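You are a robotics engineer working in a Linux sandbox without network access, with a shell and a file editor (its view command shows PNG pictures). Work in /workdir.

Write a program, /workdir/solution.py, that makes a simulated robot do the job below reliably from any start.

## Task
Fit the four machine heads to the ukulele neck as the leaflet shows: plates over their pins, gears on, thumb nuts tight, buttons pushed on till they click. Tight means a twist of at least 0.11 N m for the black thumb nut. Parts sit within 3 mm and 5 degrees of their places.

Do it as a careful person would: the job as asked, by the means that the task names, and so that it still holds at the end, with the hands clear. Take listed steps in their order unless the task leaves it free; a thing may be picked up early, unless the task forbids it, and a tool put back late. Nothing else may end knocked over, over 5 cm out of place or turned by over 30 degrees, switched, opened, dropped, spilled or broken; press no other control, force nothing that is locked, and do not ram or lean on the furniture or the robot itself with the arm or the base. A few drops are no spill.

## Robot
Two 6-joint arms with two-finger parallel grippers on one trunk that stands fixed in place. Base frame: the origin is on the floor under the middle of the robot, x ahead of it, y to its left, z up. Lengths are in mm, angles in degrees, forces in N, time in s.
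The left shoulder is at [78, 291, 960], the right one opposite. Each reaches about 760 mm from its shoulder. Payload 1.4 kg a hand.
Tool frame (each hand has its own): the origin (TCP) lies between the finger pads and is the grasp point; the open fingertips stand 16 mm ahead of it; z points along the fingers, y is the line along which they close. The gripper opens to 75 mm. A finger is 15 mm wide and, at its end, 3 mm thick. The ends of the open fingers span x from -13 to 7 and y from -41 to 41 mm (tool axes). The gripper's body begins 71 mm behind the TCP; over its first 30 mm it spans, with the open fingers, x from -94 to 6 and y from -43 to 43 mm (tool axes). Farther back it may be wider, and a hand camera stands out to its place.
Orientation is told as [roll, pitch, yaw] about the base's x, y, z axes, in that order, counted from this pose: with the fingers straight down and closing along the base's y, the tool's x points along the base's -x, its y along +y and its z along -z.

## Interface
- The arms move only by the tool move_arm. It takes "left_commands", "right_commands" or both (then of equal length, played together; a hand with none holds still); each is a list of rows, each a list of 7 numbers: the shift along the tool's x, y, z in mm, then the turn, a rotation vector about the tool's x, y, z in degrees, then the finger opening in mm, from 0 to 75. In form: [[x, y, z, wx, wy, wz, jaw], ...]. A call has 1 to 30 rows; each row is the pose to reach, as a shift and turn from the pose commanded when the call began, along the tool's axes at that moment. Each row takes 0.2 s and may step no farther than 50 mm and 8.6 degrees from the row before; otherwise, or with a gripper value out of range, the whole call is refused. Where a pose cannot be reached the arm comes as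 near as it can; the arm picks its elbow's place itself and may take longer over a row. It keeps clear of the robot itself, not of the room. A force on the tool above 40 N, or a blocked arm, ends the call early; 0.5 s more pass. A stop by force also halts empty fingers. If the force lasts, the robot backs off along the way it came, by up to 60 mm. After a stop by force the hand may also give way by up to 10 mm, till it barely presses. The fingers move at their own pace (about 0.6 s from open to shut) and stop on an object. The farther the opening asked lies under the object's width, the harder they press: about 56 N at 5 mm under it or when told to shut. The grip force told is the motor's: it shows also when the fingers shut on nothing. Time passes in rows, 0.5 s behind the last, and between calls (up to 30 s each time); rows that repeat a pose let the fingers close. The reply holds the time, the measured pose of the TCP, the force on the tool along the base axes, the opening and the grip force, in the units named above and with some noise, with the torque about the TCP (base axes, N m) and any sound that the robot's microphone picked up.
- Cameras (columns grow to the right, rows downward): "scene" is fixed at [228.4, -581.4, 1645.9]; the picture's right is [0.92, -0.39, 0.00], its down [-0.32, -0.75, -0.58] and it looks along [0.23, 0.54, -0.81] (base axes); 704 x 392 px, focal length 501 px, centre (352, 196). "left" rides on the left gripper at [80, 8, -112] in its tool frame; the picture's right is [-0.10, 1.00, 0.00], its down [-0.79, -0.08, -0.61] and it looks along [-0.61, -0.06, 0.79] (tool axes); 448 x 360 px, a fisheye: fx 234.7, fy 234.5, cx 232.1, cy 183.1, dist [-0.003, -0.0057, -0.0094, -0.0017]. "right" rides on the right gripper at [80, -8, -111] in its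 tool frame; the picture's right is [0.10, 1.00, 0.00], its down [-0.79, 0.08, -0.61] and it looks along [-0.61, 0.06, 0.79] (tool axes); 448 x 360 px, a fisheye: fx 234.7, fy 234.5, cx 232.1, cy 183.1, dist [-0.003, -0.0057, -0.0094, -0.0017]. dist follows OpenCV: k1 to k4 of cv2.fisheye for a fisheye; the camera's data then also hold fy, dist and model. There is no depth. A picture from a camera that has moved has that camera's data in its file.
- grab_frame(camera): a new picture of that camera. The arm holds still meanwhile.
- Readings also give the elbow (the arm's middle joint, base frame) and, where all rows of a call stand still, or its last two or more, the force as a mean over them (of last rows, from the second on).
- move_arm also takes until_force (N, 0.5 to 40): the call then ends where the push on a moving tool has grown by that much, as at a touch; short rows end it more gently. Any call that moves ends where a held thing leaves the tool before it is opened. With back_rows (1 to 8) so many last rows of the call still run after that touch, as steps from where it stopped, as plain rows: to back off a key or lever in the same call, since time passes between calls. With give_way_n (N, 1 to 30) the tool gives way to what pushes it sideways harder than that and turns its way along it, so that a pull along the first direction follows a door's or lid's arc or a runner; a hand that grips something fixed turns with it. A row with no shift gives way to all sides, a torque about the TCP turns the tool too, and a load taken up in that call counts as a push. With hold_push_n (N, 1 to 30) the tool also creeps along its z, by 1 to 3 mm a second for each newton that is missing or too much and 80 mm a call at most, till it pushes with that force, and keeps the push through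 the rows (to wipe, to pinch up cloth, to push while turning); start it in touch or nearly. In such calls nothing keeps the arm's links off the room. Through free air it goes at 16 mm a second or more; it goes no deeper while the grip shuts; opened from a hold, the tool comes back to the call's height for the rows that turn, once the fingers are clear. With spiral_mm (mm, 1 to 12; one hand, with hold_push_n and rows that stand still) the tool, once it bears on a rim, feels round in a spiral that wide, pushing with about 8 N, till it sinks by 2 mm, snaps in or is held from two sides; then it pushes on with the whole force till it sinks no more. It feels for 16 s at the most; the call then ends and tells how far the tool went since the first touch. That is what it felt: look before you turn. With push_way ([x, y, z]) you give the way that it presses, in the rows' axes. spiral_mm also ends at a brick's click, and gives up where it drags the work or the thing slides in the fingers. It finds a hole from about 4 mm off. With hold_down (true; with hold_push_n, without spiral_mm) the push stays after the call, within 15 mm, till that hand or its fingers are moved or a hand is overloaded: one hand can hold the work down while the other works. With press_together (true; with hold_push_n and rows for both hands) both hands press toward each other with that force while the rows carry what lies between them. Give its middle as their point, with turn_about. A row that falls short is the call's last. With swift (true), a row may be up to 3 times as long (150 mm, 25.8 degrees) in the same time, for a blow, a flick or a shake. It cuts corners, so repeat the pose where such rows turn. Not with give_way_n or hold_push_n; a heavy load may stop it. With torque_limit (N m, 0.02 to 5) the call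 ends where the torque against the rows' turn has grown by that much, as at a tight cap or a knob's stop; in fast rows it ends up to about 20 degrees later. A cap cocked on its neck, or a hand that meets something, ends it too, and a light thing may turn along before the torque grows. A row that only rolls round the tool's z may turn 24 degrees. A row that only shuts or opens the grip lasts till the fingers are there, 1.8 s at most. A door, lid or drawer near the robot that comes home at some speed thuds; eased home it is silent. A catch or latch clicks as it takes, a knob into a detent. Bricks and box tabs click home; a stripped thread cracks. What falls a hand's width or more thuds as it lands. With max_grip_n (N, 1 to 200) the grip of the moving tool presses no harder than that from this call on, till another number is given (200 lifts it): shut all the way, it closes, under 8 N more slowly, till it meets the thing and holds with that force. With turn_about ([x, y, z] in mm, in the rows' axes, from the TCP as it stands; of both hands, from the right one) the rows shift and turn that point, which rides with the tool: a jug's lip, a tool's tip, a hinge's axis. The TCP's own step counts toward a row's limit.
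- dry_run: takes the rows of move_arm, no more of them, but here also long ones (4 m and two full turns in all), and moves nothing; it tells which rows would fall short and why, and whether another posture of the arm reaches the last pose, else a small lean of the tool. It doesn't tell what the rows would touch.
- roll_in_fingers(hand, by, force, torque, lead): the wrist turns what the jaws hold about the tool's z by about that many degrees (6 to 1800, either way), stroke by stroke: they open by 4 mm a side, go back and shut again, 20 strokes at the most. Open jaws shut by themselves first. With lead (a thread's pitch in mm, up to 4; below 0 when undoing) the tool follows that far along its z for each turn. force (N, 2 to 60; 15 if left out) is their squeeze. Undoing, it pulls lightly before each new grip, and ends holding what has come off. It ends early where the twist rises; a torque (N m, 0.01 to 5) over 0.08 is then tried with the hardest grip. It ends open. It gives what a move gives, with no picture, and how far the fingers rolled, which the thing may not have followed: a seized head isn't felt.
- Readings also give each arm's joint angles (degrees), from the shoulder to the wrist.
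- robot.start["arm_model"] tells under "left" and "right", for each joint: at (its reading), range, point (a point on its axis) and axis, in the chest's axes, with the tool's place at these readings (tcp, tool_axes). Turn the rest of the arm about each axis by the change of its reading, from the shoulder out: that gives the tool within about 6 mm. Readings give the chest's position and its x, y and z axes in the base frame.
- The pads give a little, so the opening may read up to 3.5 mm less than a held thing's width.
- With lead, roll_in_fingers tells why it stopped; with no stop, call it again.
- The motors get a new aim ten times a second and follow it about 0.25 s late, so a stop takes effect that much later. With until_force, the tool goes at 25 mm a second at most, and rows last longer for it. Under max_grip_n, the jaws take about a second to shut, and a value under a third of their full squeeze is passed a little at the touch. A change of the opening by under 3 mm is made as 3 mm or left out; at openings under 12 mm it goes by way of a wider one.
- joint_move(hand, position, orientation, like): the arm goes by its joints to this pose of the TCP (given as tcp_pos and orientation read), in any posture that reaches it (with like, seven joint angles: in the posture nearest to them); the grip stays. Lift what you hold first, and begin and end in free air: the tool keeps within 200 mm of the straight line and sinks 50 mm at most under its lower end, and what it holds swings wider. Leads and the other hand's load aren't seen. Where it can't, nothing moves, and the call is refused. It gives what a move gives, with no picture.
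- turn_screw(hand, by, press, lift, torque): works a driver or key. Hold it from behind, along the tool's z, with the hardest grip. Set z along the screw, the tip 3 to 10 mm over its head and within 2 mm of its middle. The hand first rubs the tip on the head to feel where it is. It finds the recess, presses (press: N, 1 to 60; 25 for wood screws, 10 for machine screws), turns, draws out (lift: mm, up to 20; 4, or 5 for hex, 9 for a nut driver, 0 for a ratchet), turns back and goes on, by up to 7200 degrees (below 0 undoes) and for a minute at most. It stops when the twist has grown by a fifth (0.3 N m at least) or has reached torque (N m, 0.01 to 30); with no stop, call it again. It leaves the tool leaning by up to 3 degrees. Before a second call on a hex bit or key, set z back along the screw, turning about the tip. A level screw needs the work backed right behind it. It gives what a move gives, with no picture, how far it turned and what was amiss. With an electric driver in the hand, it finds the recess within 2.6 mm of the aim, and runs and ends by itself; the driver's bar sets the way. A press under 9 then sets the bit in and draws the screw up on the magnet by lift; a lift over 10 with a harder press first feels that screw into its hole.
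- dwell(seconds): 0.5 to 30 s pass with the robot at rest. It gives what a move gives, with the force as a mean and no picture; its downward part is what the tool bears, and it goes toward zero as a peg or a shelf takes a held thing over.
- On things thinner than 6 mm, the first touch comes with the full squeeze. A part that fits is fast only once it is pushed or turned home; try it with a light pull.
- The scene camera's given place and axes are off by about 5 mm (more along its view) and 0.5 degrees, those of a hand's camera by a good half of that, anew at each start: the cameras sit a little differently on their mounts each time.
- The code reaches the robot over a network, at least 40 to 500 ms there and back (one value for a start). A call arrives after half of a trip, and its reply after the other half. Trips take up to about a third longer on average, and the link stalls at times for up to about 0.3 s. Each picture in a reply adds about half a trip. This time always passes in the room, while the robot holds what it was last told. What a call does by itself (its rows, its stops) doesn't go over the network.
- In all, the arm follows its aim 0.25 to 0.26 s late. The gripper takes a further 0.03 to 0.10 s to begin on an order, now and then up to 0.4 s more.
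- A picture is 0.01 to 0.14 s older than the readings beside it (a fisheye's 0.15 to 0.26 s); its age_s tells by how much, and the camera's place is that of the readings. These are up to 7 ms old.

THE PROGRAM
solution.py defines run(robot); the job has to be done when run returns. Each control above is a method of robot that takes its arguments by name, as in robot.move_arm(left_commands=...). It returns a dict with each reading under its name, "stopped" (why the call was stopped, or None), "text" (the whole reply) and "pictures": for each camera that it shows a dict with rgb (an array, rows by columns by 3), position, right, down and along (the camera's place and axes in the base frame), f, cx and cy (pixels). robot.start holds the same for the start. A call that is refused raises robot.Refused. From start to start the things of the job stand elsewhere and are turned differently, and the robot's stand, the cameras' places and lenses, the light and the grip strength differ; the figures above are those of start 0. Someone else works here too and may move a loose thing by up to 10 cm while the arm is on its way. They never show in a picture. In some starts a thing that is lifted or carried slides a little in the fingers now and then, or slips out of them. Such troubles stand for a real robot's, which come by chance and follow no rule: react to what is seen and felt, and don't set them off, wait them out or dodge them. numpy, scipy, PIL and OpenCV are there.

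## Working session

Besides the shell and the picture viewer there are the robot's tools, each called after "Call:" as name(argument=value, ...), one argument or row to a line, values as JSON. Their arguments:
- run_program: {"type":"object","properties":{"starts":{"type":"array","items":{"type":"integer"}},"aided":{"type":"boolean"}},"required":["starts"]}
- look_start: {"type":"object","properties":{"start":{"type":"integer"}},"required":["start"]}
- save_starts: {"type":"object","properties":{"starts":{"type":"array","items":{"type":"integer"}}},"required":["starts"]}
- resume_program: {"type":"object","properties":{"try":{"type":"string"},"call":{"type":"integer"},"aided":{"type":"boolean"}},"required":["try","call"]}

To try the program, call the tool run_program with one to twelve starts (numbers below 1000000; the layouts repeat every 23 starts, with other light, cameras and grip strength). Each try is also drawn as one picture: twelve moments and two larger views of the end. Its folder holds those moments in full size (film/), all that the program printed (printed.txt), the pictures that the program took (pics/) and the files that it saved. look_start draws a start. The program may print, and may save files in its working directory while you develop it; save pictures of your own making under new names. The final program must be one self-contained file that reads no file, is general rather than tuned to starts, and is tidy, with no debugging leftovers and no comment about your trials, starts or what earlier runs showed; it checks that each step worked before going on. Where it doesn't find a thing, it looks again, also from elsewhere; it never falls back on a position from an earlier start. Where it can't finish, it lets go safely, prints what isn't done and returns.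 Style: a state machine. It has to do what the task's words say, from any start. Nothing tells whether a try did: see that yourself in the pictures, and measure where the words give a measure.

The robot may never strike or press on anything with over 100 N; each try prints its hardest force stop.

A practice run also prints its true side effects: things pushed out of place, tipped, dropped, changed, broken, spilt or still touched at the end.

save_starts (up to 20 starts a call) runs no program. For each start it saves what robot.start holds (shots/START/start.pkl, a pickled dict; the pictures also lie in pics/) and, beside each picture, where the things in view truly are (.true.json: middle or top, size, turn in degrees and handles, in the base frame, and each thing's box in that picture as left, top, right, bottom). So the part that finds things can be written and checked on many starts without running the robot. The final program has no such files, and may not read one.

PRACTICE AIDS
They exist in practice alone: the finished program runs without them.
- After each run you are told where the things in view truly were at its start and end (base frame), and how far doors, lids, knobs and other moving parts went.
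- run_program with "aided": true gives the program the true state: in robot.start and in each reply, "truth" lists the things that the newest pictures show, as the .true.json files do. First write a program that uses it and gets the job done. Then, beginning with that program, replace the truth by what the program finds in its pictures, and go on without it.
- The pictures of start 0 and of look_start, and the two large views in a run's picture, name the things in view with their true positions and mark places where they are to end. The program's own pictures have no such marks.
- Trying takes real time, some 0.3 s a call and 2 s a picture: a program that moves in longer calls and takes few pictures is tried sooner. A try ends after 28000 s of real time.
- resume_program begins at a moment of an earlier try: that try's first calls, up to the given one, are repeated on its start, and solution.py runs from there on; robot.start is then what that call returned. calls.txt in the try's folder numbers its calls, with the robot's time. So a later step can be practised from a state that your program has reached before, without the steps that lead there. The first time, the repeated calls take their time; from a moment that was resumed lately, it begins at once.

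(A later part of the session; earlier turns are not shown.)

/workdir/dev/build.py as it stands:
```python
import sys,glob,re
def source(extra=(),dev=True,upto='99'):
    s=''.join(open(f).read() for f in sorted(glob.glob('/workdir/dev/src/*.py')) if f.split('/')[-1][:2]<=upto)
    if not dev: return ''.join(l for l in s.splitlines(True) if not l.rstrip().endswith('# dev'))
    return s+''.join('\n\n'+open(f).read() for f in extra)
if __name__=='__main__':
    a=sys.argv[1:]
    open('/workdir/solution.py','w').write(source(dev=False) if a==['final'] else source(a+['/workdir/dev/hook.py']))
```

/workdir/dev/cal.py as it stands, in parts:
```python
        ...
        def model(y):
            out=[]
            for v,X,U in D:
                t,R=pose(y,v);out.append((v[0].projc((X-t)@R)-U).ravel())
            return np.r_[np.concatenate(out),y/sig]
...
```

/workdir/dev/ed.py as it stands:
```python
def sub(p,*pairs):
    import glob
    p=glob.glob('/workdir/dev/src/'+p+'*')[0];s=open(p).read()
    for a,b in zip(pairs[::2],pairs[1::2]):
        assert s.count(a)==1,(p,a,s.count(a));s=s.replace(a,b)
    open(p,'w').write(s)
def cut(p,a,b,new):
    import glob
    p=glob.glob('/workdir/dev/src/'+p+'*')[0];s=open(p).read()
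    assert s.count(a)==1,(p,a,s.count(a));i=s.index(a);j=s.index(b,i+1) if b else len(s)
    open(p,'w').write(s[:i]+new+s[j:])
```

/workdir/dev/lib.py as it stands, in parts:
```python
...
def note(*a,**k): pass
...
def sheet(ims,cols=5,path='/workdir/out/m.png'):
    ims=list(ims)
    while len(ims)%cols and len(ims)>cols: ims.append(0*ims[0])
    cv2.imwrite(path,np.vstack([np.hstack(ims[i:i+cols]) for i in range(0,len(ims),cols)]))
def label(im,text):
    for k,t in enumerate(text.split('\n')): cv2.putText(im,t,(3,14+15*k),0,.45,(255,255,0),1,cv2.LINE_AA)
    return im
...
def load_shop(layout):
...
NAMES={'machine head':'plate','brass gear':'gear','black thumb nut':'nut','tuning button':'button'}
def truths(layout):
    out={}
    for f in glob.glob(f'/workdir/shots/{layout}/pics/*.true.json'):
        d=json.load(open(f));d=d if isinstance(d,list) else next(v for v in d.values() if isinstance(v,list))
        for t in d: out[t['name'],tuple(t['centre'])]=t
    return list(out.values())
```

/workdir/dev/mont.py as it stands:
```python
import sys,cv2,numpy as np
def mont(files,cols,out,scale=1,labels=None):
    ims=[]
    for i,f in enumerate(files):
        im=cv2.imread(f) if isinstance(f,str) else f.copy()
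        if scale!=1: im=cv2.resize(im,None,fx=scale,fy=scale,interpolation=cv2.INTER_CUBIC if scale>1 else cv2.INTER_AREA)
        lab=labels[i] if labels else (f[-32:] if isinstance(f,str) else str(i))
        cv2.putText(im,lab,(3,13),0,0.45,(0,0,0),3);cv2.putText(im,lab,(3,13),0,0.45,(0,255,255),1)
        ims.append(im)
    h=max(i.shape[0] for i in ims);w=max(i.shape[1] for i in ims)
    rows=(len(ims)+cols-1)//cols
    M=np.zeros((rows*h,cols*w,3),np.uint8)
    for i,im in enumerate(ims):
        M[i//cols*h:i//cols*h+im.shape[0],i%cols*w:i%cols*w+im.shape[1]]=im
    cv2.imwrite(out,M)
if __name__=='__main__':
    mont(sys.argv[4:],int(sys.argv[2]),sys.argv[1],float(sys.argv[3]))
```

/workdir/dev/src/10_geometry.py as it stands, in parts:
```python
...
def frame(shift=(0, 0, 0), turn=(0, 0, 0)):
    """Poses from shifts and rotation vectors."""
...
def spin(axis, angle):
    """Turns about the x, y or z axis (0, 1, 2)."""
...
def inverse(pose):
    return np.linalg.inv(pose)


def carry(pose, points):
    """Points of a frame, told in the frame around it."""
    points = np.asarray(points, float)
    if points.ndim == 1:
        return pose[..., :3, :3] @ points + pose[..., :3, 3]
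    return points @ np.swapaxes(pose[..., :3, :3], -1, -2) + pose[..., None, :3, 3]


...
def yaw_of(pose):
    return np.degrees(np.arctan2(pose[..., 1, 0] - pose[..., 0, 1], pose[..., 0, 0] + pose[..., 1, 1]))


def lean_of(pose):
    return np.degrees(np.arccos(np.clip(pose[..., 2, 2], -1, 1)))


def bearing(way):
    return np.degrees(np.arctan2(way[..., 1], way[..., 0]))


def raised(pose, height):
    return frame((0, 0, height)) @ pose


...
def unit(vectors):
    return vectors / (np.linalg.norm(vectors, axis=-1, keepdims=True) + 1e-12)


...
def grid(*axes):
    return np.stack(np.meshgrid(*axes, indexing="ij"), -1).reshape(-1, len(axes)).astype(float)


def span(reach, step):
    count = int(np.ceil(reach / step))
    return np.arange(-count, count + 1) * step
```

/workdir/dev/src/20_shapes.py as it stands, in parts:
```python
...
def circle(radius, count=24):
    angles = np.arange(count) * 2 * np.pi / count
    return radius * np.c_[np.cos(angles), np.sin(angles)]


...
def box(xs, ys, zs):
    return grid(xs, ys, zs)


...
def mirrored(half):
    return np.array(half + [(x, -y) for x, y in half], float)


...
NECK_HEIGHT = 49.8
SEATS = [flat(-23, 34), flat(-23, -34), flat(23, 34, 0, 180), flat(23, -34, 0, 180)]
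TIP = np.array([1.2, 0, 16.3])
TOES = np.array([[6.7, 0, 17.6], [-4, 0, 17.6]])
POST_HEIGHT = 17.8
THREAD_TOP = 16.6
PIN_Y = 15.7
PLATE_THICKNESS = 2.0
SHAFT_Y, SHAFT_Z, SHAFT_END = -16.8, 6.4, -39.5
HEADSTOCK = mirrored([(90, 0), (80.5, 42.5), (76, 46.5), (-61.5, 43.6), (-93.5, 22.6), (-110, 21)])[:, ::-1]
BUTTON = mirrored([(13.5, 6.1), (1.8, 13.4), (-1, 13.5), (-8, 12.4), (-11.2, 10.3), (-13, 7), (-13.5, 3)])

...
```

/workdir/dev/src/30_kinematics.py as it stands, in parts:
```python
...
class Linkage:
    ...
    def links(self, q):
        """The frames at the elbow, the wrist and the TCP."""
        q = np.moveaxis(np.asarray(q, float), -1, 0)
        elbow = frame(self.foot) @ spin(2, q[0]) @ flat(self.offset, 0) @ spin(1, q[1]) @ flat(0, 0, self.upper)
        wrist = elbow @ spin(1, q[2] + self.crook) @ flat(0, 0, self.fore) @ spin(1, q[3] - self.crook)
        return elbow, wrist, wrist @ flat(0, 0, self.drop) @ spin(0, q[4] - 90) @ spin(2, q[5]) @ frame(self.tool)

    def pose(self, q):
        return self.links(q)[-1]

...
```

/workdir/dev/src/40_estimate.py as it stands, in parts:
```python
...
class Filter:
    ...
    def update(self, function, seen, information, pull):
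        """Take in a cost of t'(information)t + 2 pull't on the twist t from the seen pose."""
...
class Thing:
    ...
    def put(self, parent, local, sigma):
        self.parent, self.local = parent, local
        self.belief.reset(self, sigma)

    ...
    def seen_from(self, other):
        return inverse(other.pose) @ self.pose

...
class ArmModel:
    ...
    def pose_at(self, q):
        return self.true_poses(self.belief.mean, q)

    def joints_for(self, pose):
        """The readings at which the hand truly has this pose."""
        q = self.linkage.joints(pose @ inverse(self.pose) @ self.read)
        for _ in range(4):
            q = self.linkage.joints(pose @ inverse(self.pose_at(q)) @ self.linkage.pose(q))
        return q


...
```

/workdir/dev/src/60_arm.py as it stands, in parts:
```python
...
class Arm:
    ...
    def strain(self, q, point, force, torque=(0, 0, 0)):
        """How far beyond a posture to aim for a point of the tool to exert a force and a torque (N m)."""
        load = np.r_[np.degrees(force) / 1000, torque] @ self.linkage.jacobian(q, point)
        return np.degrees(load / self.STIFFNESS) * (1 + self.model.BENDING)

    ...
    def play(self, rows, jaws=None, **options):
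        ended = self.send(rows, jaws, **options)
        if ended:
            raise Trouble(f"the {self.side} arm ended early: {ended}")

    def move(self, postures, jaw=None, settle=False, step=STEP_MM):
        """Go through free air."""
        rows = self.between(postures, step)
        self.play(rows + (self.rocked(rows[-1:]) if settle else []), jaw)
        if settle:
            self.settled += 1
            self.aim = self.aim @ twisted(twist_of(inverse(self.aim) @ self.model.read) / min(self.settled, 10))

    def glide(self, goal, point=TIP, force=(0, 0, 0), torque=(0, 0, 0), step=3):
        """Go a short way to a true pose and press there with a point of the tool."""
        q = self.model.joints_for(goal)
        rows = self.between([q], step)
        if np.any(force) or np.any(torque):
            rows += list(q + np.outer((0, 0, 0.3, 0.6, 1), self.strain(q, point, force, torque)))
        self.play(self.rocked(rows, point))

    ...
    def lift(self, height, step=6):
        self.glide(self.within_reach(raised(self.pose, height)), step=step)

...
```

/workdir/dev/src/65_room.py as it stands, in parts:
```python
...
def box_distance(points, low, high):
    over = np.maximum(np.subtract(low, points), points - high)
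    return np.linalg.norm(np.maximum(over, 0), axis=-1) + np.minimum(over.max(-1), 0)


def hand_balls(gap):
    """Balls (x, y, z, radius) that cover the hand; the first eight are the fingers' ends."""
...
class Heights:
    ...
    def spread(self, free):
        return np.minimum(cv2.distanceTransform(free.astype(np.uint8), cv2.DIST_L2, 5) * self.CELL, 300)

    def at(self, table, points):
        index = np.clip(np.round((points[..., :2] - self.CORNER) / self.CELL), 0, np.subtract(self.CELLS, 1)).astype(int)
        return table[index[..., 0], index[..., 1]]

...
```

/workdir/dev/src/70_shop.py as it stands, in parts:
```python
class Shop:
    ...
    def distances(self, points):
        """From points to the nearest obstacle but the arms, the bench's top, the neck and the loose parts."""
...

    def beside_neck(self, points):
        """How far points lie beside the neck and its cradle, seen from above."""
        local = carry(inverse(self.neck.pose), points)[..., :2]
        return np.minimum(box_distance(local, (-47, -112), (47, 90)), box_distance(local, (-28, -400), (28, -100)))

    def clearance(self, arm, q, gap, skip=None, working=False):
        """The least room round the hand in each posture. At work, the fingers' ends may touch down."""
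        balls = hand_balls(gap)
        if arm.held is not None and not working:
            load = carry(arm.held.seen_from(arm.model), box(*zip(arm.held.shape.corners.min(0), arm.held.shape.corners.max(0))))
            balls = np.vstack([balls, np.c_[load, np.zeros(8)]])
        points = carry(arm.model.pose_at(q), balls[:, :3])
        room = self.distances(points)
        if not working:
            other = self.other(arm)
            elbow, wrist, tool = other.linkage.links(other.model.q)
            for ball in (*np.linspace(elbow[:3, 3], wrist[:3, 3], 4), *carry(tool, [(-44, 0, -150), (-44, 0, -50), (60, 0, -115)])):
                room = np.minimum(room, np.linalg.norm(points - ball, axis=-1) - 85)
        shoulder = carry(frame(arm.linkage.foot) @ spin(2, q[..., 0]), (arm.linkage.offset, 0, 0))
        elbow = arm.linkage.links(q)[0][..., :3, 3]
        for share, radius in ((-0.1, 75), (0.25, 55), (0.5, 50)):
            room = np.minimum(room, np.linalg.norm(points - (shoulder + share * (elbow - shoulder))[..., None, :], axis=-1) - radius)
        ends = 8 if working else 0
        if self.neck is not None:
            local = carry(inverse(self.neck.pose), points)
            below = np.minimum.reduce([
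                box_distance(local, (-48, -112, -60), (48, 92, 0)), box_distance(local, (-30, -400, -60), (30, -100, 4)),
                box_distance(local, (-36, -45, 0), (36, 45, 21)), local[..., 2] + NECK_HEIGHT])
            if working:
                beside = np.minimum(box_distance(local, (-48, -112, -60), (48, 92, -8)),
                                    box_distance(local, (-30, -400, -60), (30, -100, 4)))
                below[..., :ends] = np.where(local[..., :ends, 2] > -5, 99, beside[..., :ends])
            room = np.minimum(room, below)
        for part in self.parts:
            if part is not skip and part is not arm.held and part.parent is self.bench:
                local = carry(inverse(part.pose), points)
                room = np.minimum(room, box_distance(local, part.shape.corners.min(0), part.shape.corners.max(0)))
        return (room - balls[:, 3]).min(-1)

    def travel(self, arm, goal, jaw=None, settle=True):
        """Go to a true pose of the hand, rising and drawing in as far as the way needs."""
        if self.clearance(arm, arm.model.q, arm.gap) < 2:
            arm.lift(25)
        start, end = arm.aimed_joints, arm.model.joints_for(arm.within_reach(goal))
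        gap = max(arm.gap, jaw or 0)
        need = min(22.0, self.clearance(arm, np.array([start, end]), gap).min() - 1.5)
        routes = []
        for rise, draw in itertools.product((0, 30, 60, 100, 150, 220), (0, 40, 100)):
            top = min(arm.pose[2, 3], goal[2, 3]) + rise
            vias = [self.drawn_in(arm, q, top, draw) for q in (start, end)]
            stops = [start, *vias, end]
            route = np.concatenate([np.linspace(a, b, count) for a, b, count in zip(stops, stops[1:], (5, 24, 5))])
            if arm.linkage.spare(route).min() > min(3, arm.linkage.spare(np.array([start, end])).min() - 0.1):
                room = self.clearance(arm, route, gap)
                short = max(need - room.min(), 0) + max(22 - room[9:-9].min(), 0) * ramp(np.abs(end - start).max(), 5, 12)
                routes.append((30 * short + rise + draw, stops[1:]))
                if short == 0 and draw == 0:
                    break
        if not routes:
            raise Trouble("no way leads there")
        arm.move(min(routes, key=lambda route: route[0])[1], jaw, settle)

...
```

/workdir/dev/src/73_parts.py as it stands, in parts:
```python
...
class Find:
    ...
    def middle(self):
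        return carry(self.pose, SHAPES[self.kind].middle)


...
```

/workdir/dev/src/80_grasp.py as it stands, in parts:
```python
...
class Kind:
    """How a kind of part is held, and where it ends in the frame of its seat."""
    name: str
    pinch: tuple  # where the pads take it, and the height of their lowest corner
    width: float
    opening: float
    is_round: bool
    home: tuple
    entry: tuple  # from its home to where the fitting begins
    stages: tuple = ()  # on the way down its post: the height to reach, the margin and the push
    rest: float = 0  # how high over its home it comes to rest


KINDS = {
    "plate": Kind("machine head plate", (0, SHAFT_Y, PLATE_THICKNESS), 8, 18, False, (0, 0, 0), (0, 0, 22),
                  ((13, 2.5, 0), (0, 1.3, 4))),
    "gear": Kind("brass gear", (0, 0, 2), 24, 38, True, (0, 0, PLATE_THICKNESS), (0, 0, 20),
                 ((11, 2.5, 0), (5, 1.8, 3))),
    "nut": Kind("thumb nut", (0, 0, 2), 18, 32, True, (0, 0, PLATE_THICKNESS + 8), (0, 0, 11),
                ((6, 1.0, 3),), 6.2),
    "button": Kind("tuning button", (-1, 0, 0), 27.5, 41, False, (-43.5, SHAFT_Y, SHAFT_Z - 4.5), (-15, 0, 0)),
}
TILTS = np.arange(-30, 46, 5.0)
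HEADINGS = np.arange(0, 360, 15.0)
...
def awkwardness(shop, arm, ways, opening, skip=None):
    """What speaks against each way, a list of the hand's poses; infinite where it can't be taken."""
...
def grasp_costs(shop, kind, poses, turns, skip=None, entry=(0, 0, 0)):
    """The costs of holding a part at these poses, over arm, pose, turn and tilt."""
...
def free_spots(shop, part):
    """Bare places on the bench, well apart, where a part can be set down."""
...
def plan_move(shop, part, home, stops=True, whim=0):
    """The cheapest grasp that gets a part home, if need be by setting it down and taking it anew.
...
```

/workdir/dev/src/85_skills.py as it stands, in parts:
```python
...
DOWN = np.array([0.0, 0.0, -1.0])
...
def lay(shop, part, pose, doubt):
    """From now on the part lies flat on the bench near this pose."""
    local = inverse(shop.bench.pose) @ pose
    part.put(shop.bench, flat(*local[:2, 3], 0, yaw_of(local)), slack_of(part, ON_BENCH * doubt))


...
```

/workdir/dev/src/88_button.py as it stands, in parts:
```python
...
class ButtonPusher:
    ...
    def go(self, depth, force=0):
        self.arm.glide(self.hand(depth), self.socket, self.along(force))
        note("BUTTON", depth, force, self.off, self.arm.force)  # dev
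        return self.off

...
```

View /workdir/out/m.png

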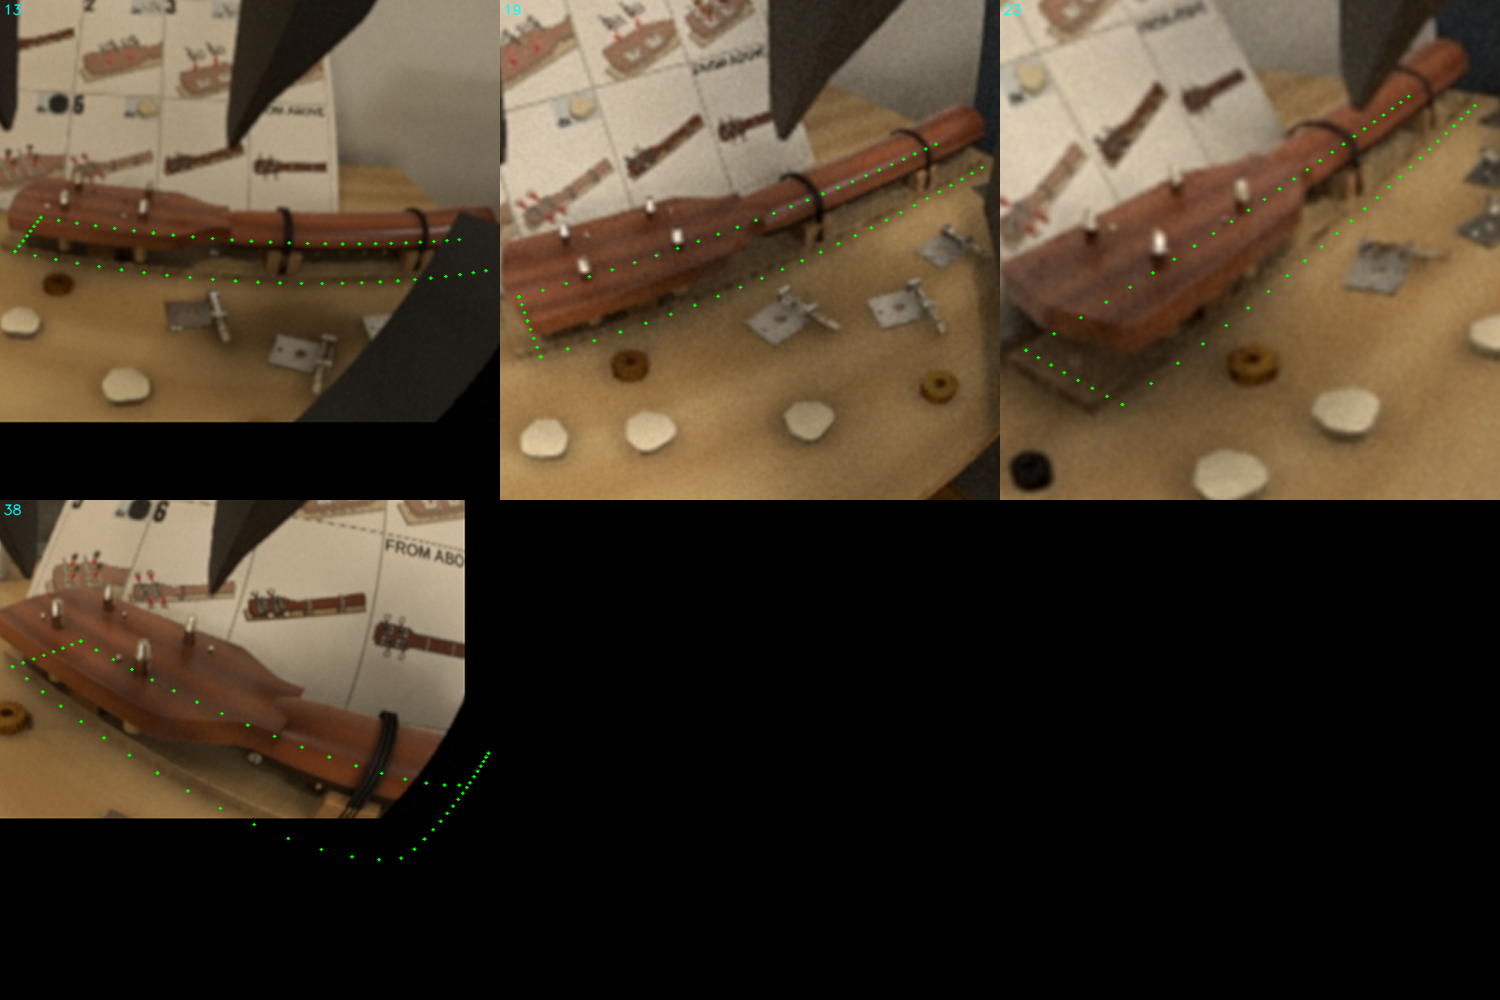

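```bash
cd /workdir && cat dev/ed.py && cp -r dev/src bak/src_025 && cat > dev/e1.py <<'EOF'
from ed import *
sub('20','''BUTTON = mirrored(''','''HEADSTOCK_SIDES = ConvexHull(HEADSTOCK[HEADSTOCK[:, 1] > -100]).equations
BUTTON = mirrored(''')
sub('20','''TOES = np.array([[6.7, 0, 17.6], [-4, 0, 17.6]])
''','''TOES = np.array([[6.7, 0, 17.6], [-4, 0, 17.6]])
SHUT_TOES = np.array([(x, y, 17.6) for x in (6.7, -4) for y in (-2.5, 2.5)])
''')
cut('70','''    def beside_neck(self, points):''','''    def travel(self''','''    def beside_neck(self, points):
        """How far points lie beside the neck and its cradle, seen from above."""
        local = carry(inverse(self.neck.pose), points)[..., :2]
        head = (local @ HEADSTOCK_SIDES[:, :2].T + HEADSTOCK_SIDES[:, 2]).max(-1)
        return np.minimum(head, box_distance(local, (-30, -400), (30, 90)))

    def from_neck(self, points, finished):
        """From points to the bench, the neck and its posts, and the shafts and buttons that it has or will have."""
        local, beside = carry(inverse(self.neck.pose), points), self.beside_neck(points)
        over = local[..., 2] - 4 * (local[..., 1] < -100)
        found = [np.hypot(np.maximum(beside, 0), np.maximum(over, 0)) + np.minimum(np.maximum(beside, over), 0),
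                 box_distance(local, (-36, -45, 0), (36, 45, 21)), local[..., 2] + NECK_HEIGHT]
        for seat in SEATS:
            kinds = [part.kind for part in self.parts
                     if part.parent is self.neck and np.linalg.norm(carry(inverse(seat) @ part.local, (0, 0, 0))[1]) < 25]
            on_seat = carry(inverse(seat), local) - (0, SHAFT_Y, SHAFT_Z)
            if finished or "plate" in kinds:
                found.append(box_distance(on_seat, (SHAFT_END, -6, -6), (0, 6, 6)))
            if finished or "button" in kinds:
                found.append(box_distance(on_seat, (-57, -14, -5), (-30, 14, 5)))
        return np.min(found, axis=0)

    def clearance(self, arm, q, gap, skip=None, working=False):
        """The least room round the hand in each posture. At work, the fingers' ends may touch down."""
        balls = hand_balls(gap)
        if arm.held is not None and not working:
            load = carry(arm.held.seen_from(arm.model), box(*zip(arm.held.shape.corners.min(0), arm.held.shape.corners.max(0))))
            balls = np.vstack([balls, np.c_[load, np.zeros(8)]])
        points = carry(arm.model.pose_at(q), balls[:, :3])
        room = self.distances(points)
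        if not working:
            other = self.other(arm)
            elbow, wrist, tool = other.linkage.links(other.model.q)
            for ball in (*np.linspace(elbow[:3, 3], wrist[:3, 3], 4), *carry(tool, [(-44, 0, -150), (-44, 0, -50), (60, 0, -115)])):
                room = np.minimum(room, np.linalg.norm(points - ball, axis=-1) - 85)
        shoulder = carry(frame(arm.linkage.foot) @ spin(2, q[..., 0]), (arm.linkage.offset, 0, 0))
        elbow = arm.linkage.links(q)[0][..., :3, 3]
        for share, radius in ((-0.1, 75), (0.25, 55), (0.5, 50)):
            room = np.minimum(room, np.linalg.norm(points - (shoulder + share * (elbow - shoulder))[..., None, :], axis=-1) - radius)
        if self.neck is not None:
            below = self.from_neck(points, self.foresight)
            if working:
                ends = points[..., :8, :]
                below[..., :8] = np.where(ends[..., 2] > self.neck.pose[2, 3] - 5, 99, self.beside_neck(ends))
            room = np.minimum(room, below)
        for part in self.parts:
            if part is not skip and part is not arm.held and part.parent is self.bench:
                local = carry(inverse(part.pose), points)
                room = np.minimum(room, box_distance(local, part.shape.corners.min(0), part.shape.corners.max(0)))
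        return (room - balls[:, 3]).min(-1)

''')
EOF
echo
```

```text
def sub(p,*pairs):
    import glob
    p=glob.glob('/workdir/dev/src/'+p+'*')[0];s=open(p).read()
    for a,b in zip(pairs[::2],pairs[1::2]):
        assert s.count(a)==1,(p,a,s.count(a));s=s.replace(a,b)
    open(p,'w').write(s)
def cut(p,a,b,new):
    import glob
    p=glob.glob('/workdir/dev/src/'+p+'*')[0];s=open(p).read()
    assert s.count(a)==1,(p,a,s.count(a));i=s.index(a);j=s.index(b,i+1) if b else len(s)
    open(p,'w').write(s[:i]+new+s[j:])
```

```bash
cd /workdir && python3 - <<'EOF'
s=open('dev/e1.py').read()
a=s.index('    def from_neck');b=s.index('    def clearance')
s=s[:a]+'''    def from_neck(self, points, as_it_is):
        """From points to the bench, the neck and its posts, and to the shafts and buttons that it will have."""
        local, beside = carry(inverse(self.neck.pose), points), self.beside_neck(points)
        over = local[..., 2] - 4 * (local[..., 1] < -100)
        found = [np.hypot(np.maximum(beside, 0), np.maximum(over, 0)) + np.minimum(np.maximum(beside, over), 0),
                 box_distance(local, (-36, -45, 0), (36, 45, 21)), local[..., 2] + NECK_HEIGHT]
        for seat in range(len(SEATS)):
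            on_shaft = carry(inverse(SEATS[seat]), local) - (0, SHAFT_Y, SHAFT_Z)
            for kind, corners in (("plate", [(SHAFT_END, -6, -6), (0, 6, 6)]), ("button", [(-57, -14, -5), (-30, 14, 5)])):
                if not as_it_is or (kind, seat) in self.fitted:
                    found.append(box_distance(on_shaft, *corners))
        return np.min(found, axis=0)

'''+s[b:]
s=s.replace('skip=None, working=False):','skip=None, working=False, as_it_is=False):').replace('self.foresight','as_it_is')
s+='''
sub('70','self.parts, self.survey = [], []','self.parts, self.survey, self.fitted = [], [], set()')
sub('80','def awkwardness(shop, arm, ways, opening, skip=None):','def awkwardness(shop, arm, ways, opening, skip=None, as_it_is=False):',
 'skip, working=True).min(0)','skip, True, as_it_is).min(0)')
'''
open('dev/e1.py','w').write(s)
EOF
python3 dev/e1.py && cat > dev/src/82_slide.py <<'EOF'


# --------------------------------------------------------------- sliding parts out of corners

@dataclass
class Slide:
    """An arm's pose with a fingertip on a part's top, that point of the tool, and the way to go."""
    arm: Arm
    hand: np.ndarray
    toe: np.ndarray
    shift: np.ndarray
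    cost: float


def pokes(arm, place):
    """The shut hand in all manner of attitudes with its lowest corner at a place, and those corners."""
    options = grid(np.arange(-50, 71, 5), span(45, 11), span(110, 22))
    hands = spin(2, bearing(place - arm.linkage.foot)) @ spin(1, 180 - options[:, 0]) @ spin(0, options[:, 1]) @ spin(2, options[:, 2])
    toes = SHUT_TOES[carry(hands, SHUT_TOES)[..., 2].argmin(1)]
    return frame(place) @ hands @ frame(-toes), toes


def free_shifts(shop, part):
    """Shifts along the bench by which a part meets nothing and ends on bare wood."""
    angles, lengths = np.radians(HEADINGS), np.arange(10, 201, 10)
    shifts = np.c_[np.cos(angles), np.sin(angles), 0 * angles][:, None] * lengths[:, None]
    rim = carry(part.pose, part.shape.corners)[::1 + len(part.shape.corners) // 40]
    points = np.concatenate([np.zeros((len(angles), 1, 3)), shifts], 1)[:, :, None] + rim
    local = carry(inverse(shop.neck.pose), points)
    room = np.minimum(shop.distances(points), box_distance(local[..., :2], (-30, -400), (30, 90)))
    for other in shop.parts:
        if other is not part and other.parent is shop.bench and other.trust > 0.4:
            local = carry(inverse(other.pose), points)[..., :2]
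            room = np.minimum(room, box_distance(local, other.shape.corners.min(0)[:2], other.shape.corners.max(0)[:2]))
    room = room.min(-1)
    free = np.cumprod(room[:, 1:] > np.minimum(room[:, :1] - 1, 5), axis=1) > 0
    free &= shop.heights.at(shop.heights.spread(shop.heights.bare), part.middle + shifts) > part.shape.radius
    return shifts[free & np.isin(lengths, (30, 50, 70, 100, 130, 160, 200))]


def plan_slide(shop, part):
    """The best way to slide a part, with a fingertip on its top, to where a hand can take it."""
    kind, shifts = KINDS[part.kind], free_shifts(shop, part)
    turns = HEADINGS[::2] if kind.is_round else np.array([0.0, 180.0])
    after = np.linalg.norm(shifts, axis=1) / 25 + np.max(
        [grasp_costs(shop, part.kind, frame(shifts * share) @ part.pose, turns, part).min((0, 2, 3)) for share in (0.8, 1)], axis=0)
    best = Slide(None, None, None, None, np.inf)
    for arm in shop.arms:
        hands, toes = pokes(arm, carry(part.pose, kind.top))
        first = awkwardness(shop, arm, [hands, raised(hands, 20)], 0, part, True) + (180 - lean_of(hands)) / 15
        kept = np.argsort(first)[:min(np.isfinite(first).sum(), 60)]
        for number in np.argsort(after)[:30]:
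            if len(kept) and first.min() + after[number] < best.cost:
                ways = [frame(shifts[number] * share) @ hands[kept] for share in np.linspace(0, 1, 6)]
                cost = awkwardness(shop, arm, ways + [raised(ways[-1], 20)], 0, part, True) + first[kept] + after[number]
                if cost.min() < best.cost:
                    best = Slide(arm, hands[kept[cost.argmin()]], toes[kept[cost.argmin()]], shifts[number], cost.min())
    return best


def slide(shop, part, plan):
    arm = plan.arm
    hand = frame(carry(part.pose, KINDS[part.kind].top) - carry(plan.hand, plan.toe)) @ plan.hand
    arm.glide(raised(hand, 4))
    arm.glide(hand, plan.toe, 3.5 * DOWN)
    note("poke", carry(inverse(part.pose) @ arm.pose, plan.toe), arm.force)  # dev
    shares = np.linspace(0, 1, int(np.linalg.norm(plan.shift) / 5) + 1)
    q = arm.model.joints_for(frame(np.outer(shares, plan.shift)) @ hand)
    arm.play([row + arm.strain(row, plan.toe, 4 * DOWN + 1.2 * unit(plan.shift)) for row in q])
    moved = (carry(arm.pose, plan.toe) - carry(hand, plan.toe)) * (1, 1, 0)
    note("slid", moved, plan.shift, arm.force)  # dev
    lay(shop, part, frame(moved) @ part.pose, 2)
    arm.move([arm.model.q])
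    arm.lift(25)
EOF
python3 - <<'EOF'
import sys;sys.path.insert(0,'dev')
from ed import *
sub('80','''    width: float
''','''    top: tuple  # where a fingertip can slide it
    width: float
''','(0, SHAFT_Y, PLATE_THICKNESS), 8,','(0, SHAFT_Y, PLATE_THICKNESS), (0, 5, PLATE_THICKNESS), 8,','(0, 0, 2), 24','(0, 0, 2), (0, 0, 8), 24','(0, 0, 2), 18','(0, 0, 2), (0, 0, 10), 18','(-1, 0, 0), 27.5','(-1, 0, 0), (0, 0, 9), 27.5')
EOF
cat > dev/t3.py <<'EOF'
from lib import *
import sys
C=[(20,(745,86)),(20,(595,36)),(20,(763,132)),(20,(470,-82)),(9,(747,177)),(5,(609,-59)),(12,(539,-72)),(15,(583,37)),(21,(588,-121)),(21,(487,-119)),(18,(503,194)),(1,(504,12)),(1,(488,-52)),(7,(437,49)),(8,(365,-428)),(14,(214,-360)),(14,(170,-435)),(14,(295,-339)),(14,(191,-295))]
for L,xy in C[int(sys.argv[1])::2]:
    shop=load_shop(L);part=min(shop.parts,key=lambda p:np.linalg.norm(p.middle[:2]-xy));shop.parts=[p for p in shop.parts if p.trust>.6]
    t=time.time();turns=HEADINGS if KINDS[part.kind].is_round else np.array([0.,180])
    tk=grasp_costs(shop,part.kind,part.pose[None],turns,part).min()
    n=len(free_shifts(shop,part))
    s=plan_slide(shop,part) if n else None
    print(L,part.kind,xy,carry(inverse(shop.neck.pose),part.middle)[:2].round(),f'take {tk:.0f} shifts {n}',*([s.arm.side,s.shift,f'cost {s.cost:.0f}',s.arm.model.joints_for(s.hand).round()] if s and s.arm else ['NONE']),f'{time.time()-t:.0f}s')
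EOF
python3 dev/t3.py 0 > out/a.txt & python3 dev/t3.py 1; wait; cat out/a.txt
```

```text
20 gear (595, 36) [60. 82.] take inf shifts 23 left [ 0. 70.  0.] cost 13 [-17.  72.  44.  37. 107. -60.] 2s
20 button (470, -82) [-64. -36.] take inf shifts 59 right [-48.3  -12.94   0.  ] cost 11 [ 33.  53.  76.  45.  86. -81.] 3s
5 nut (609, -59) [ 69. -19.] take inf shifts 21 right [  -0. -130.    0.] cost 20 [18. 74. 38. 38. 74. 16.] 1s
15 gear (583, 37) [42. 94.] take inf shifts 25 left [12.94 48.3   0.  ] cost 13 [-18.  70.  50.  36. 102. -56.] 2s
21 nut (487, -119) [-52. -77.] take inf shifts 28 left [-25.98 -15.     0.  ] cost 11 [-50.  65.  57.  30.  88.  84.] 3s
1 button (504, 12) [-58.  51.] take inf shifts 29 left [-49.5  49.5   0. ] cost 13 [-40.  56.  72.  39.  89.  85.] 2s
7 button (437, 49) [-61.  42.] take inf shifts 14 right [-25.   43.3   0. ] cost 11 [ 49.  58.  69.  44.  92. -78.] 1s
14 plate (214, -360) [-137. -161.] take inf shifts 26 right [ 48.3  -12.94   0.  ] cost 12 [-10.  13. 151.  20.  91. -79.] 1s
14 plate (295, -339) [-95. -88.] take 4 shifts 32 right [50.  86.6  0. ] cost 17 [  0.  24. 134.  27.  91. -82.] 1s
20 gear (745, 86) [209. 134.] take inf shifts 53 left [-67.61  18.12   0.  ] cost 16 [-11.  79.  49.  -6.  97. -87.] 2s
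20 nut (763, 132) [227. 180.] take inf shifts 70 left [-67.61  18.12   0.  ] cost 17 [-11.  78.  51.  -7.  83. -89.] 2s
9 gear (747, 177) [202. 241.] take inf shifts 72 left [-50.   0.   0.] cost 17 [-10.  78.  45.   9.  68. -67.] 2s
12 nut (539, -72) [ 57. -31.] take inf shifts 29 right [  -0. -100.    0.] cost 18 [20. 72. 40. 52. 78. 18.] 2s
21 gear (588, -121) [ 49. -79.] take inf shifts 16 right [ 18.12 -67.61   0.  ] cost 21 [13. 72. 42. 51. 86. 55.] 1s
18 gear (503, 194) [-53. -86.] take 13 shifts 5 left [-28.98  -7.76   0.  ] cost 13 [-20.  59.  66.  53.  89.  59.] 1s
1 button (488, -52) [-74. -13.] take inf shifts 29 right [  -0. -100.    0.] cost 15 [ 36.  58.  67.  54.  90. -80.] 1s
8 plate (365, -428) [ -72. -381.] take inf shifts 42 right [-43.3  25.    0. ] cost 11 [-14.  25. 135.  -5. 113.  54.] 2s
14 plate (170, -435) [-112. -245.] take inf shifts 8 NONE 1s
14 gear (191, -295) [-200. -132.] take inf shifts 39 right [50.  0.  0.] cost 11 [ 13.  26. 140.  38.  87. -60.] 3s
```

```bash
cd /workdir && cat > dev/t2.py <<'EOF'
from lib import *
import sys
def real_parts(shop,L):
    out=[]
    for k in KINDS:
        c=sorted([p for p in shop.parts if p.kind==k],key=lambda p:-p.trust)
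        out+=[p for p in c if p.trust>.45][:4]
    return out
def taking(shop,p): return grasp_costs(shop,p.kind,p.pose[None],HEADINGS if KINDS[p.kind].is_round else np.array([0.,180]),p).min()
for L in map(int,sys.argv[1:]):
    shop=load_shop(L);shop.parts=real_parts(shop,L);t=time.time()
    print('LAYOUT',L,'neck',shop.neck.pose[:3,3].round(),round(yaw_of(shop.neck.pose)))
    line=[]
    for p in shop.parts:
        if shop.beside_neck(p.middle)<45 and taking(shop,p)>14:
            s=plan_slide(shop,p) if len(free_shifts(shop,p)) else None
            line.append(f'{p.kind} {p.middle[:2].round().astype(int)} '+(f'{s.cost:.0f}' if s else 'NOSHIFT'))
            if s and s.arm: lay(shop,p,frame(s.shift)@p.pose,0)
    print('   clear',*line)
    for kind in KINDS:
        line=[]
        for seat in range(4):
            home=shop.neck.pose@SEATS[seat]@frame(KINDS[kind].home)
            loose=[p for p in shop.parts if p.kind==kind and p.parent is shop.bench]
            if not loose: continue
            part=min(loose,key=lambda p:min(plan_move(shop,p,home,False).cost,40)+min(taking(shop,p),30))
            text=f"{part.middle[:2].round().astype(int)}"
            for k in range(5):
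                pl=plan_move(shop,part,home)
                if pl.cost>32:
                    s=plan_slide(shop,part) if len(free_shifts(shop,part)) else None
                    if s and s.arm: text+=f' slide({pl.cost:.0f})';lay(shop,part,frame(s.shift)@part.pose,0);continue
                if not np.isfinite(pl.cost): text+=' FAIL';break
                text+=f" {pl.grasp.arm.side[0]}{pl.grasp.tilt:.0f}{'' if pl.direct else 'via'}:{pl.cost:.0f}"
                if pl.direct: break
                lay(shop,part,pl.goal,0)
            else: text+=' LOOP'
            line.append(text)
            part.put(shop.neck,SEATS[seat]@frame(KINDS[kind].home),np.zeros(6));shop.fitted.add((kind,seat))
        print('  ',kind,' | '.join(line),flush=True)
EOF
python3 dev/t2.py 3 7 1 > out/a.txt & python3 dev/t2.py 14 18 20 > out/b.txt; wait; cat out/a.txt out/b.txt
cat > dev/t4.py <<'EOF'
from lib import *
ims=[]
for L in (3,7,14,18):
    shop=load_shop(L);h=shop.heights;shop.parts=[p for p in shop.parts if p.trust>.6]
    im=np.zeros(h.CELLS+(3,),np.uint8);im[h.bare]=(60,110,140)
    for k,l in enumerate(h.layers): im[l>0]=(80+20*k,40,40+10*k)
    px=lambda p:tuple(((np.asarray(p)[:2]-h.CORNER)/h.CELL)[::-1].round().astype(int).tolist())
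    for p in shop.parts: cv2.circle(im,px(p.middle),int(p.shape.radius/3),(255,255,255),1)
    b=[p for p in shop.parts if p.kind=='button'][0]
    for s in free_spots(shop,b): cv2.circle(im,px(s),3,(0,255,0),-1)
    cv2.polylines(im,[np.array([px(c) for c in carry(shop.neck.pose,np.c_[HEADSTOCK,0*HEADSTOCK[:,0]])])],False,(0,0,255))
    for a in shop.arms: cv2.circle(im,px(a.linkage.foot),5,(0,255,255),-1)
    ims.append(label(cv2.resize(im[::-1,::-1],None,fx=1.5,fy=1.5),str(L)))
sheet(ims,2)
EOF
python3 dev/t4.py
```

```text
LAYOUT 3 neck [485.   4. 792.] -1
   clear
   plate [ 363 -145] r15:6 | [ 370 -228] r10:5 | [ 406 -312] r15via:17 l15:6 | [394 -46] l-20via:21 r20:7
   gear [384 207] l10:5 | [551 205] l15:6 | [391 127] l15:6 | [617 235] l25:7
   nut [501 188] l10:5 | [322 212] l15:6 | [376  36] l20:8 | [ 440 -138] l45:15
   button [268 -70] l10:5 | [277 101] r-5:10 | [292 160] slide(inf) slide(inf) slide(inf) slide(inf) slide(inf) LOOP | [267  15] slide(inf) slide(inf) slide(inf) slide(inf) slide(inf) LOOP
LAYOUT 7 neck [498.   7. 784.] 0
   clear plate [409 -18] 10 button [437  49] 11
   plate [361  -5] l20:7 | [ 341 -212] r5:6 | [ 423 -207] r40via:20 l15:6 | [ 424 -119] r40via:22 l25:8
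   gear [418 139] l10:5 | [ 296 -143] r10:5 | [354 222] l15:6 | [503 210] l25:7
   nut [296 -75] l10:5 | [285 130] r10:5 | [416 194] l15:6 | [392  40] l30:9
   button [364  95] l10:5 | [353 165] l10:5 | [303 -29] slide(inf) slide(inf) slide(inf) slide(inf) slide(inf) LOOP | [412  92] r5via:26 r35:17
LAYOUT 1 neck [562. -38. 783.] 1
   clear button [504  12] 13 button [488 -52] 15
   plate [ 438 -198] r25:8 | [ 429 -133] r15:6 | [ 457 -278] r10via:19 l35:10 | [ 373 -278] r-5via:19 r30:9
   gear [383 175] l25:7 | [443   7] r20:6 | [575 230] l35:9 | [585  95] l40:11
   nut [489  92] l25:7 | [355 -74] r20:6 | [490 139] l35:9 | [440 -70] r25:8
   button [ 369 -141] r15:6 | [376  75] r10:5 | [454  61] l10via:22 l45:12 | [ 488 -152] r45:11
LAYOUT 14 neck [ 425. -347.  790.] -46
   clear
   plate [ 295 -339] r10:7 | [ 103 -536] r15:8 | [ 214 -360] slide(inf) r10via:13 r10:5 | [ 170 -435] slide(inf) r10via:13 r10:5
   gear [ 520 -137] r10:5 | [ 348 -118] r10:5 | [ 394 -277] r-10:9 | [ 191 -295] slide(inf) r10:5
   nut [ 496 -219] r10:5 | [451 -76] r10:5 | [ 565 -215] r10:5 | [476  14] r15:5
   button [ 421 -125] r10:5 | [ 418 -202] r10:5 | [ 361 -229] slide(inf) slide(inf) slide(inf) slide(inf) slide(inf) LOOP | [ 274 -258] slide(inf) slide(inf) slide(inf) slide(inf) slide(inf) LOOP
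LAYOUT 18 neck [479. 292. 787.] 45
   clear nut [403 278] 10 button [444 217] 10
   plate [455 144] l25:8 | [530 125] l30:8 | [574  65] r45via:25 l35:10 | [628 -45] r40via:32 l45:14
   gear [324 273] l10:5 | [532 461] l10:5 | [479 413] l-5:9 | [503 194] l-15:19
   nut [442 436] l10:5 | [359 253] l10:5 | [204 281] l-30:18 | [140 421] slide(inf) l-15:9
   button [316 151] l10:5 | [360 126] l10:5 | [257 228] slide(inf) slide(inf) slide(inf) slide(inf) slide(inf) LOOP | [408 182] slide(inf) slide(inf) slide(inf) slide(inf) slide(inf) LOOP
LAYOUT 20 neck [534. -46. 792.] 0
   clear gear [595  36] 13 button [470 -82] 11
   plate [ 380 -338] r15:6 | [ 348 -245] r10:5 | [ 370 -132] r10via:17 l30:9 | [ 463 -196] r30via:21 r20:8
   gear [381 189] l20:6 | [595 106] l30:8 | [638  86] l35:9 | [745  86] slide(inf) l40:11
   nut [315  61] r15:6 | [ 399 -192] r10:5 | [551  77] l30:8 | [763 132] slide(inf) l45:10
   button [411  11] l15:6 | [473  53] l30:8 | [483 118] l40:11 | [422 -95] l0via:20 r35:9
```

View /workdir/out/m.png

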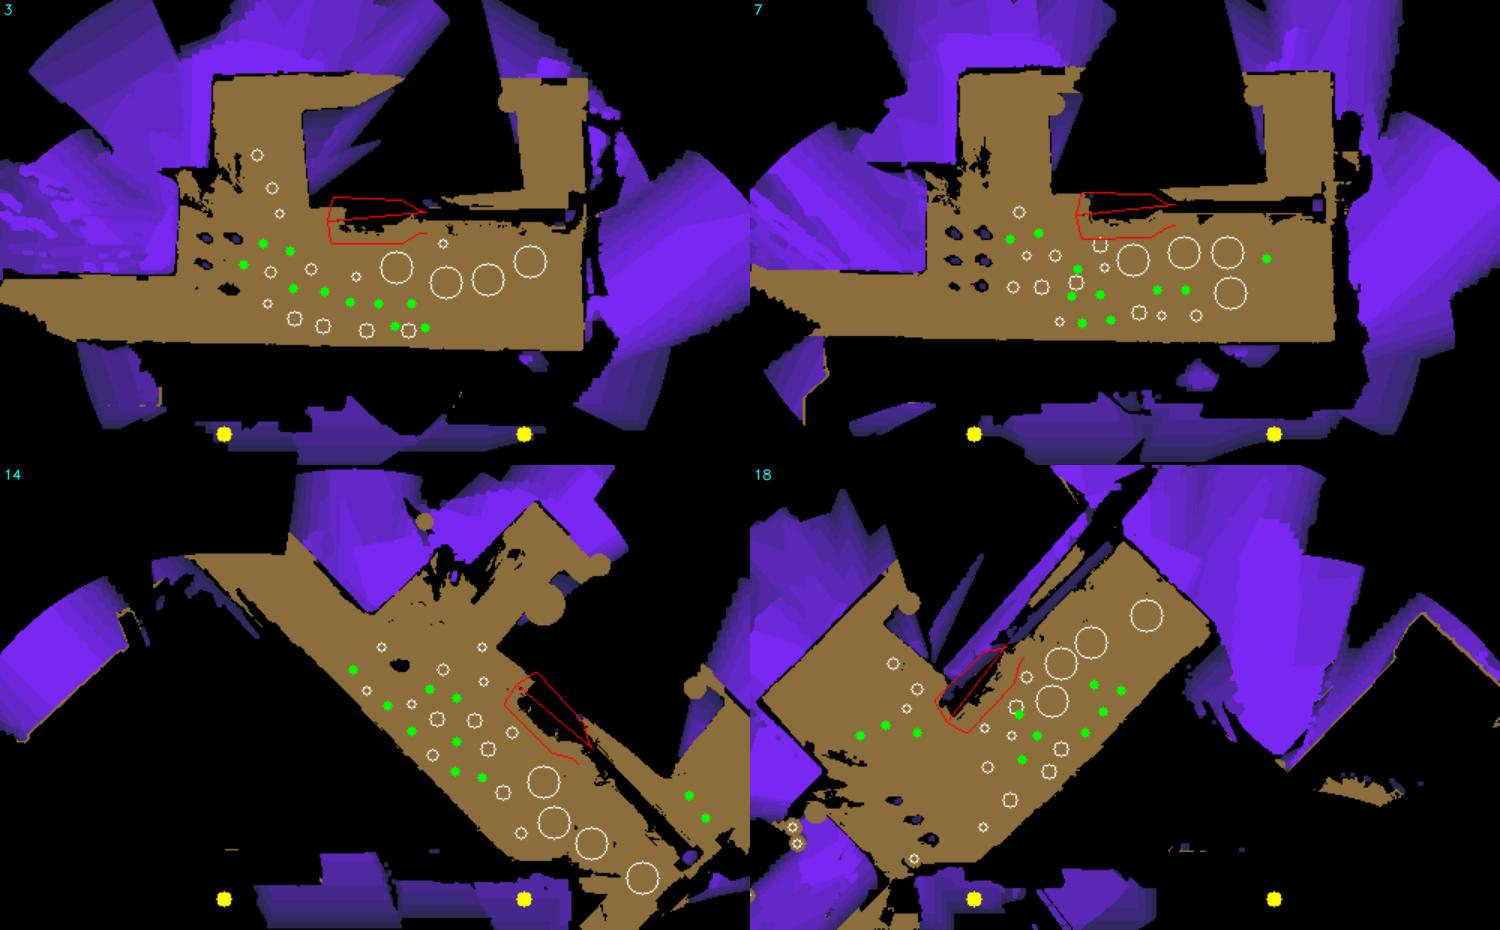

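```bash
cd /workdir && cat > dev/t4.py <<'EOF'
from lib import *
for L in range(23):
    shop=load_shop(L);shop.parts=[]
    lf=inverse(shop.neck.pose)@shop.leaflet.pose
    T=[t for t in truths(L) if 'leaflet' in t['name']]
    out=[]
    for seat in (2,3):
        home=shop.neck.pose@SEATS[seat]@frame(KINDS['button'].home)
        c=grasp_costs(shop,'button',home[None],np.array([0.,180]),None,KINDS['button'].entry)
        h=shop.heights;shop.heights=None
        c2=grasp_costs(shop,'button',home[None],np.array([0.,180]),None,KINDS['button'].entry);shop.heights=h
        out.append(f'seat{seat} {c.min():.0f} (no heights {c2.min():.0f} tilt {TILTS[np.unravel_index(c2.argmin(),c2.shape)[3]]:.0f})')
    print(L,'leaflet',lf[:2,3].round(),round(yaw_of(lf)),*out)
EOF
python3 dev/t4.py
```

```text
0 leaflet [102. -64.] 0 seat2 5 (no heights 5 tilt 35) seat3 6 (no heights 6 tilt 45)
1 leaflet [  86. -136.] -3 seat2 7 (no heights 7 tilt 45) seat3 6 (no heights 6 tilt 45)
2 leaflet [102. -88.] 0 seat2 3 (no heights 3 tilt 15) seat3 2 (no heights 2 tilt 10)
3 leaflet [ 54. -88.] 6 seat2 inf (no heights inf tilt -30) seat3 inf (no heights inf tilt -30)
4 leaflet [102. -64.] 0 seat2 3 (no heights 3 tilt 15) seat3 4 (no heights 4 tilt 25)
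5 leaflet [110. -76.] 0 seat2 6 (no heights 6 tilt 45) seat3 5 (no heights 5 tilt 40)
6 leaflet [102. -64.] -3 seat2 3 (no heights 3 tilt 20) seat3 2 (no heights 2 tilt 10)
7 leaflet [ 62. -76.] 3 seat2 inf (no heights inf tilt -30) seat3 12 (no heights 12 tilt 45)
8 leaflet [  86. -136.] 6 seat2 5 (no heights 5 tilt 25) seat3 4 (no heights 4 tilt 25)
9 leaflet [102. -64.] 0 seat2 6 (no heights 6 tilt 45) seat3 5 (no heights 5 tilt 35)
10 leaflet [ 78. -52.] 0 seat2 4 (no heights 4 tilt 30) seat3 5 (no heights 5 tilt 35)
11 leaflet [ 86. -16.] 0 seat2 5 (no heights 5 tilt 40) seat3 6 (no heights 6 tilt 45)
12 leaflet [102. -88.] -3 seat2 4 (no heights 4 tilt 30) seat3 4 (no heights 4 tilt 25)
13 leaflet [102. -52.] 0 seat2 3 (no heights 3 tilt 20) seat3 4 (no heights 4 tilt 25)
14 leaflet [ 62. -40.] 9 seat2 inf (no heights inf tilt -30) seat3 inf (no heights inf tilt -30)
15 leaflet [102. -88.] 0 seat2 6 (no heights 6 tilt 45) seat3 5 (no heights 5 tilt 35)
16 leaflet [  86. -100.] 6 seat2 4 (no heights 4 tilt 25) seat3 3 (no heights 3 tilt 20)
17 leaflet [  78. -124.] -3 seat2 7 (no heights 7 tilt 45) seat3 5 (no heights 5 tilt 40)
18 leaflet [  94. -184.] 3 seat2 inf (no heights 3 tilt 15) seat3 inf (no heights 3 tilt 15)
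19 leaflet [102. -64.] 0 seat2 3 (no heights 3 tilt 20) seat3 2 (no heights 2 tilt 10)
20 leaflet [  94. -124.] -3 seat2 6 (no heights 6 tilt 40) seat3 5 (no heights 5 tilt 35)
21 leaflet [102. -76.] 0 seat2 6 (no heights 6 tilt 45) seat3 5 (no heights 5 tilt 40)
22 leaflet [  78. -196.] 3 seat2 9 (no heights 9 tilt 45) seat3 5 (no heights 5 tilt 40)
```

```bash
cd /workdir && cat > dev/t4.py <<'EOF'
from lib import *
import collections
names=collections.Counter()
for L in range(23):
    shop=load_shop(L);T=truths(L)
    for f in glob.glob(f'/workdir/runs/02[1-5]_start{L}/log.pkl'):
        for c in pickle.load(open(f,'rb'))[1]:
            tr=c[2].get('truth')
            if tr:
                T+=tr if isinstance(tr,list) else next(v for v in tr.values() if isinstance(v,list))
    T=list({(t['name'],tuple(t['centre'])):t for t in T}.values())
    names.update({t['name'] for t in T})
    A,B=[],[]
    for t in T:
        if t['name'] in NAMES and t['centre'][2]<750:
            c=[p for p in shop.parts if p.kind==NAMES[t['name']] and p.trust>.5]
            p=min(c,key=lambda p:np.linalg.norm(p.middle[:2]-t['centre'][:2]))
            if np.linalg.norm(p.middle[:2]-t['centre'][:2])<25: A.append(t['centre'][:2]);B.append(p.middle[:2])
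    M=np.linalg.lstsq(np.c_[A,np.ones(len(A))],np.array(B),rcond=None)[0]
    loc=lambda t:carry(inverse(shop.neck.pose),np.r_[np.r_[t['centre'][:2],1]@M,0])[:2].round().astype(int).tolist()
    print(L,[(t['name'][:12],loc(t),t['yaw'],t['size']) for t in T if 'leaf' in t['name']][:2],'shields',[loc(t) for t in T if 'shield' in t['name']],'cap',[loc(t) for t in T if 'fuse' in t['name']])
print(names)
EOF
python3 dev/t4.py
```

```text
0 [] shields [] cap []
1 [] shields [] cap []
2 [('machine head', [197, -89], -91.0, [420.0, 193.0, 265.0])] shields [] cap []
3 [] shields [] cap []
4 [('machine head', [199, -61], -90.0, [420.0, 193.0, 265.0])] shields [[63, 272], [10, 330]] cap [[-145, 330]]
5 [] shields [] cap [[-145, 330]]
6 [] shields [] cap []
7 [] shields [] cap []
8 [('machine head', [173, -129], -83.0, [420.0, 193.0, 265.0])] shields [] cap [[-145, 331]]
9 [] shields [] cap []
10 [('machine head', [169, -54], -88.0, [420.0, 193.0, 265.0])] shields [[12, 331], [64, 273]] cap []
11 [] shields [] cap [[-144, 331]]
12 [('machine head', [196, -100], -93.0, [420.0, 193.0, 265.0])] shields [[63, 271], [11, 330]] cap [[-144, 329]]
13 [('machine head', [197, -54], -90.0, [420.0, 193.0, 265.0])] shields [[12, 331], [64, 272]] cap [[-145, 330]]
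14 [] shields [] cap []
15 [] shields [] cap []
16 [] shields [] cap []
17 [] shields [] cap []
18 [] shields [] cap []
19 [] shields [] cap []
20 [] shields [] cap []
21 [('machine head', [195, -79], -90.0, [420.0, 193.0, 265.0])] shields [[64, 272]] cap [[-143, 331]]
22 [] shields [] cap []
Counter({'tuning button': 23, 'black thumb nut': 23, 'brass gear': 23, 'machine head': 23, 'lamp jewel': 10, 'machine head leaflet': 7, 'fuse cap': 7, 'amplifier knob': 5, 'valve shield': 5, 'spare white pickup': 4, 'amplifier chassis': 2, 'spare red pickup': 1})
```

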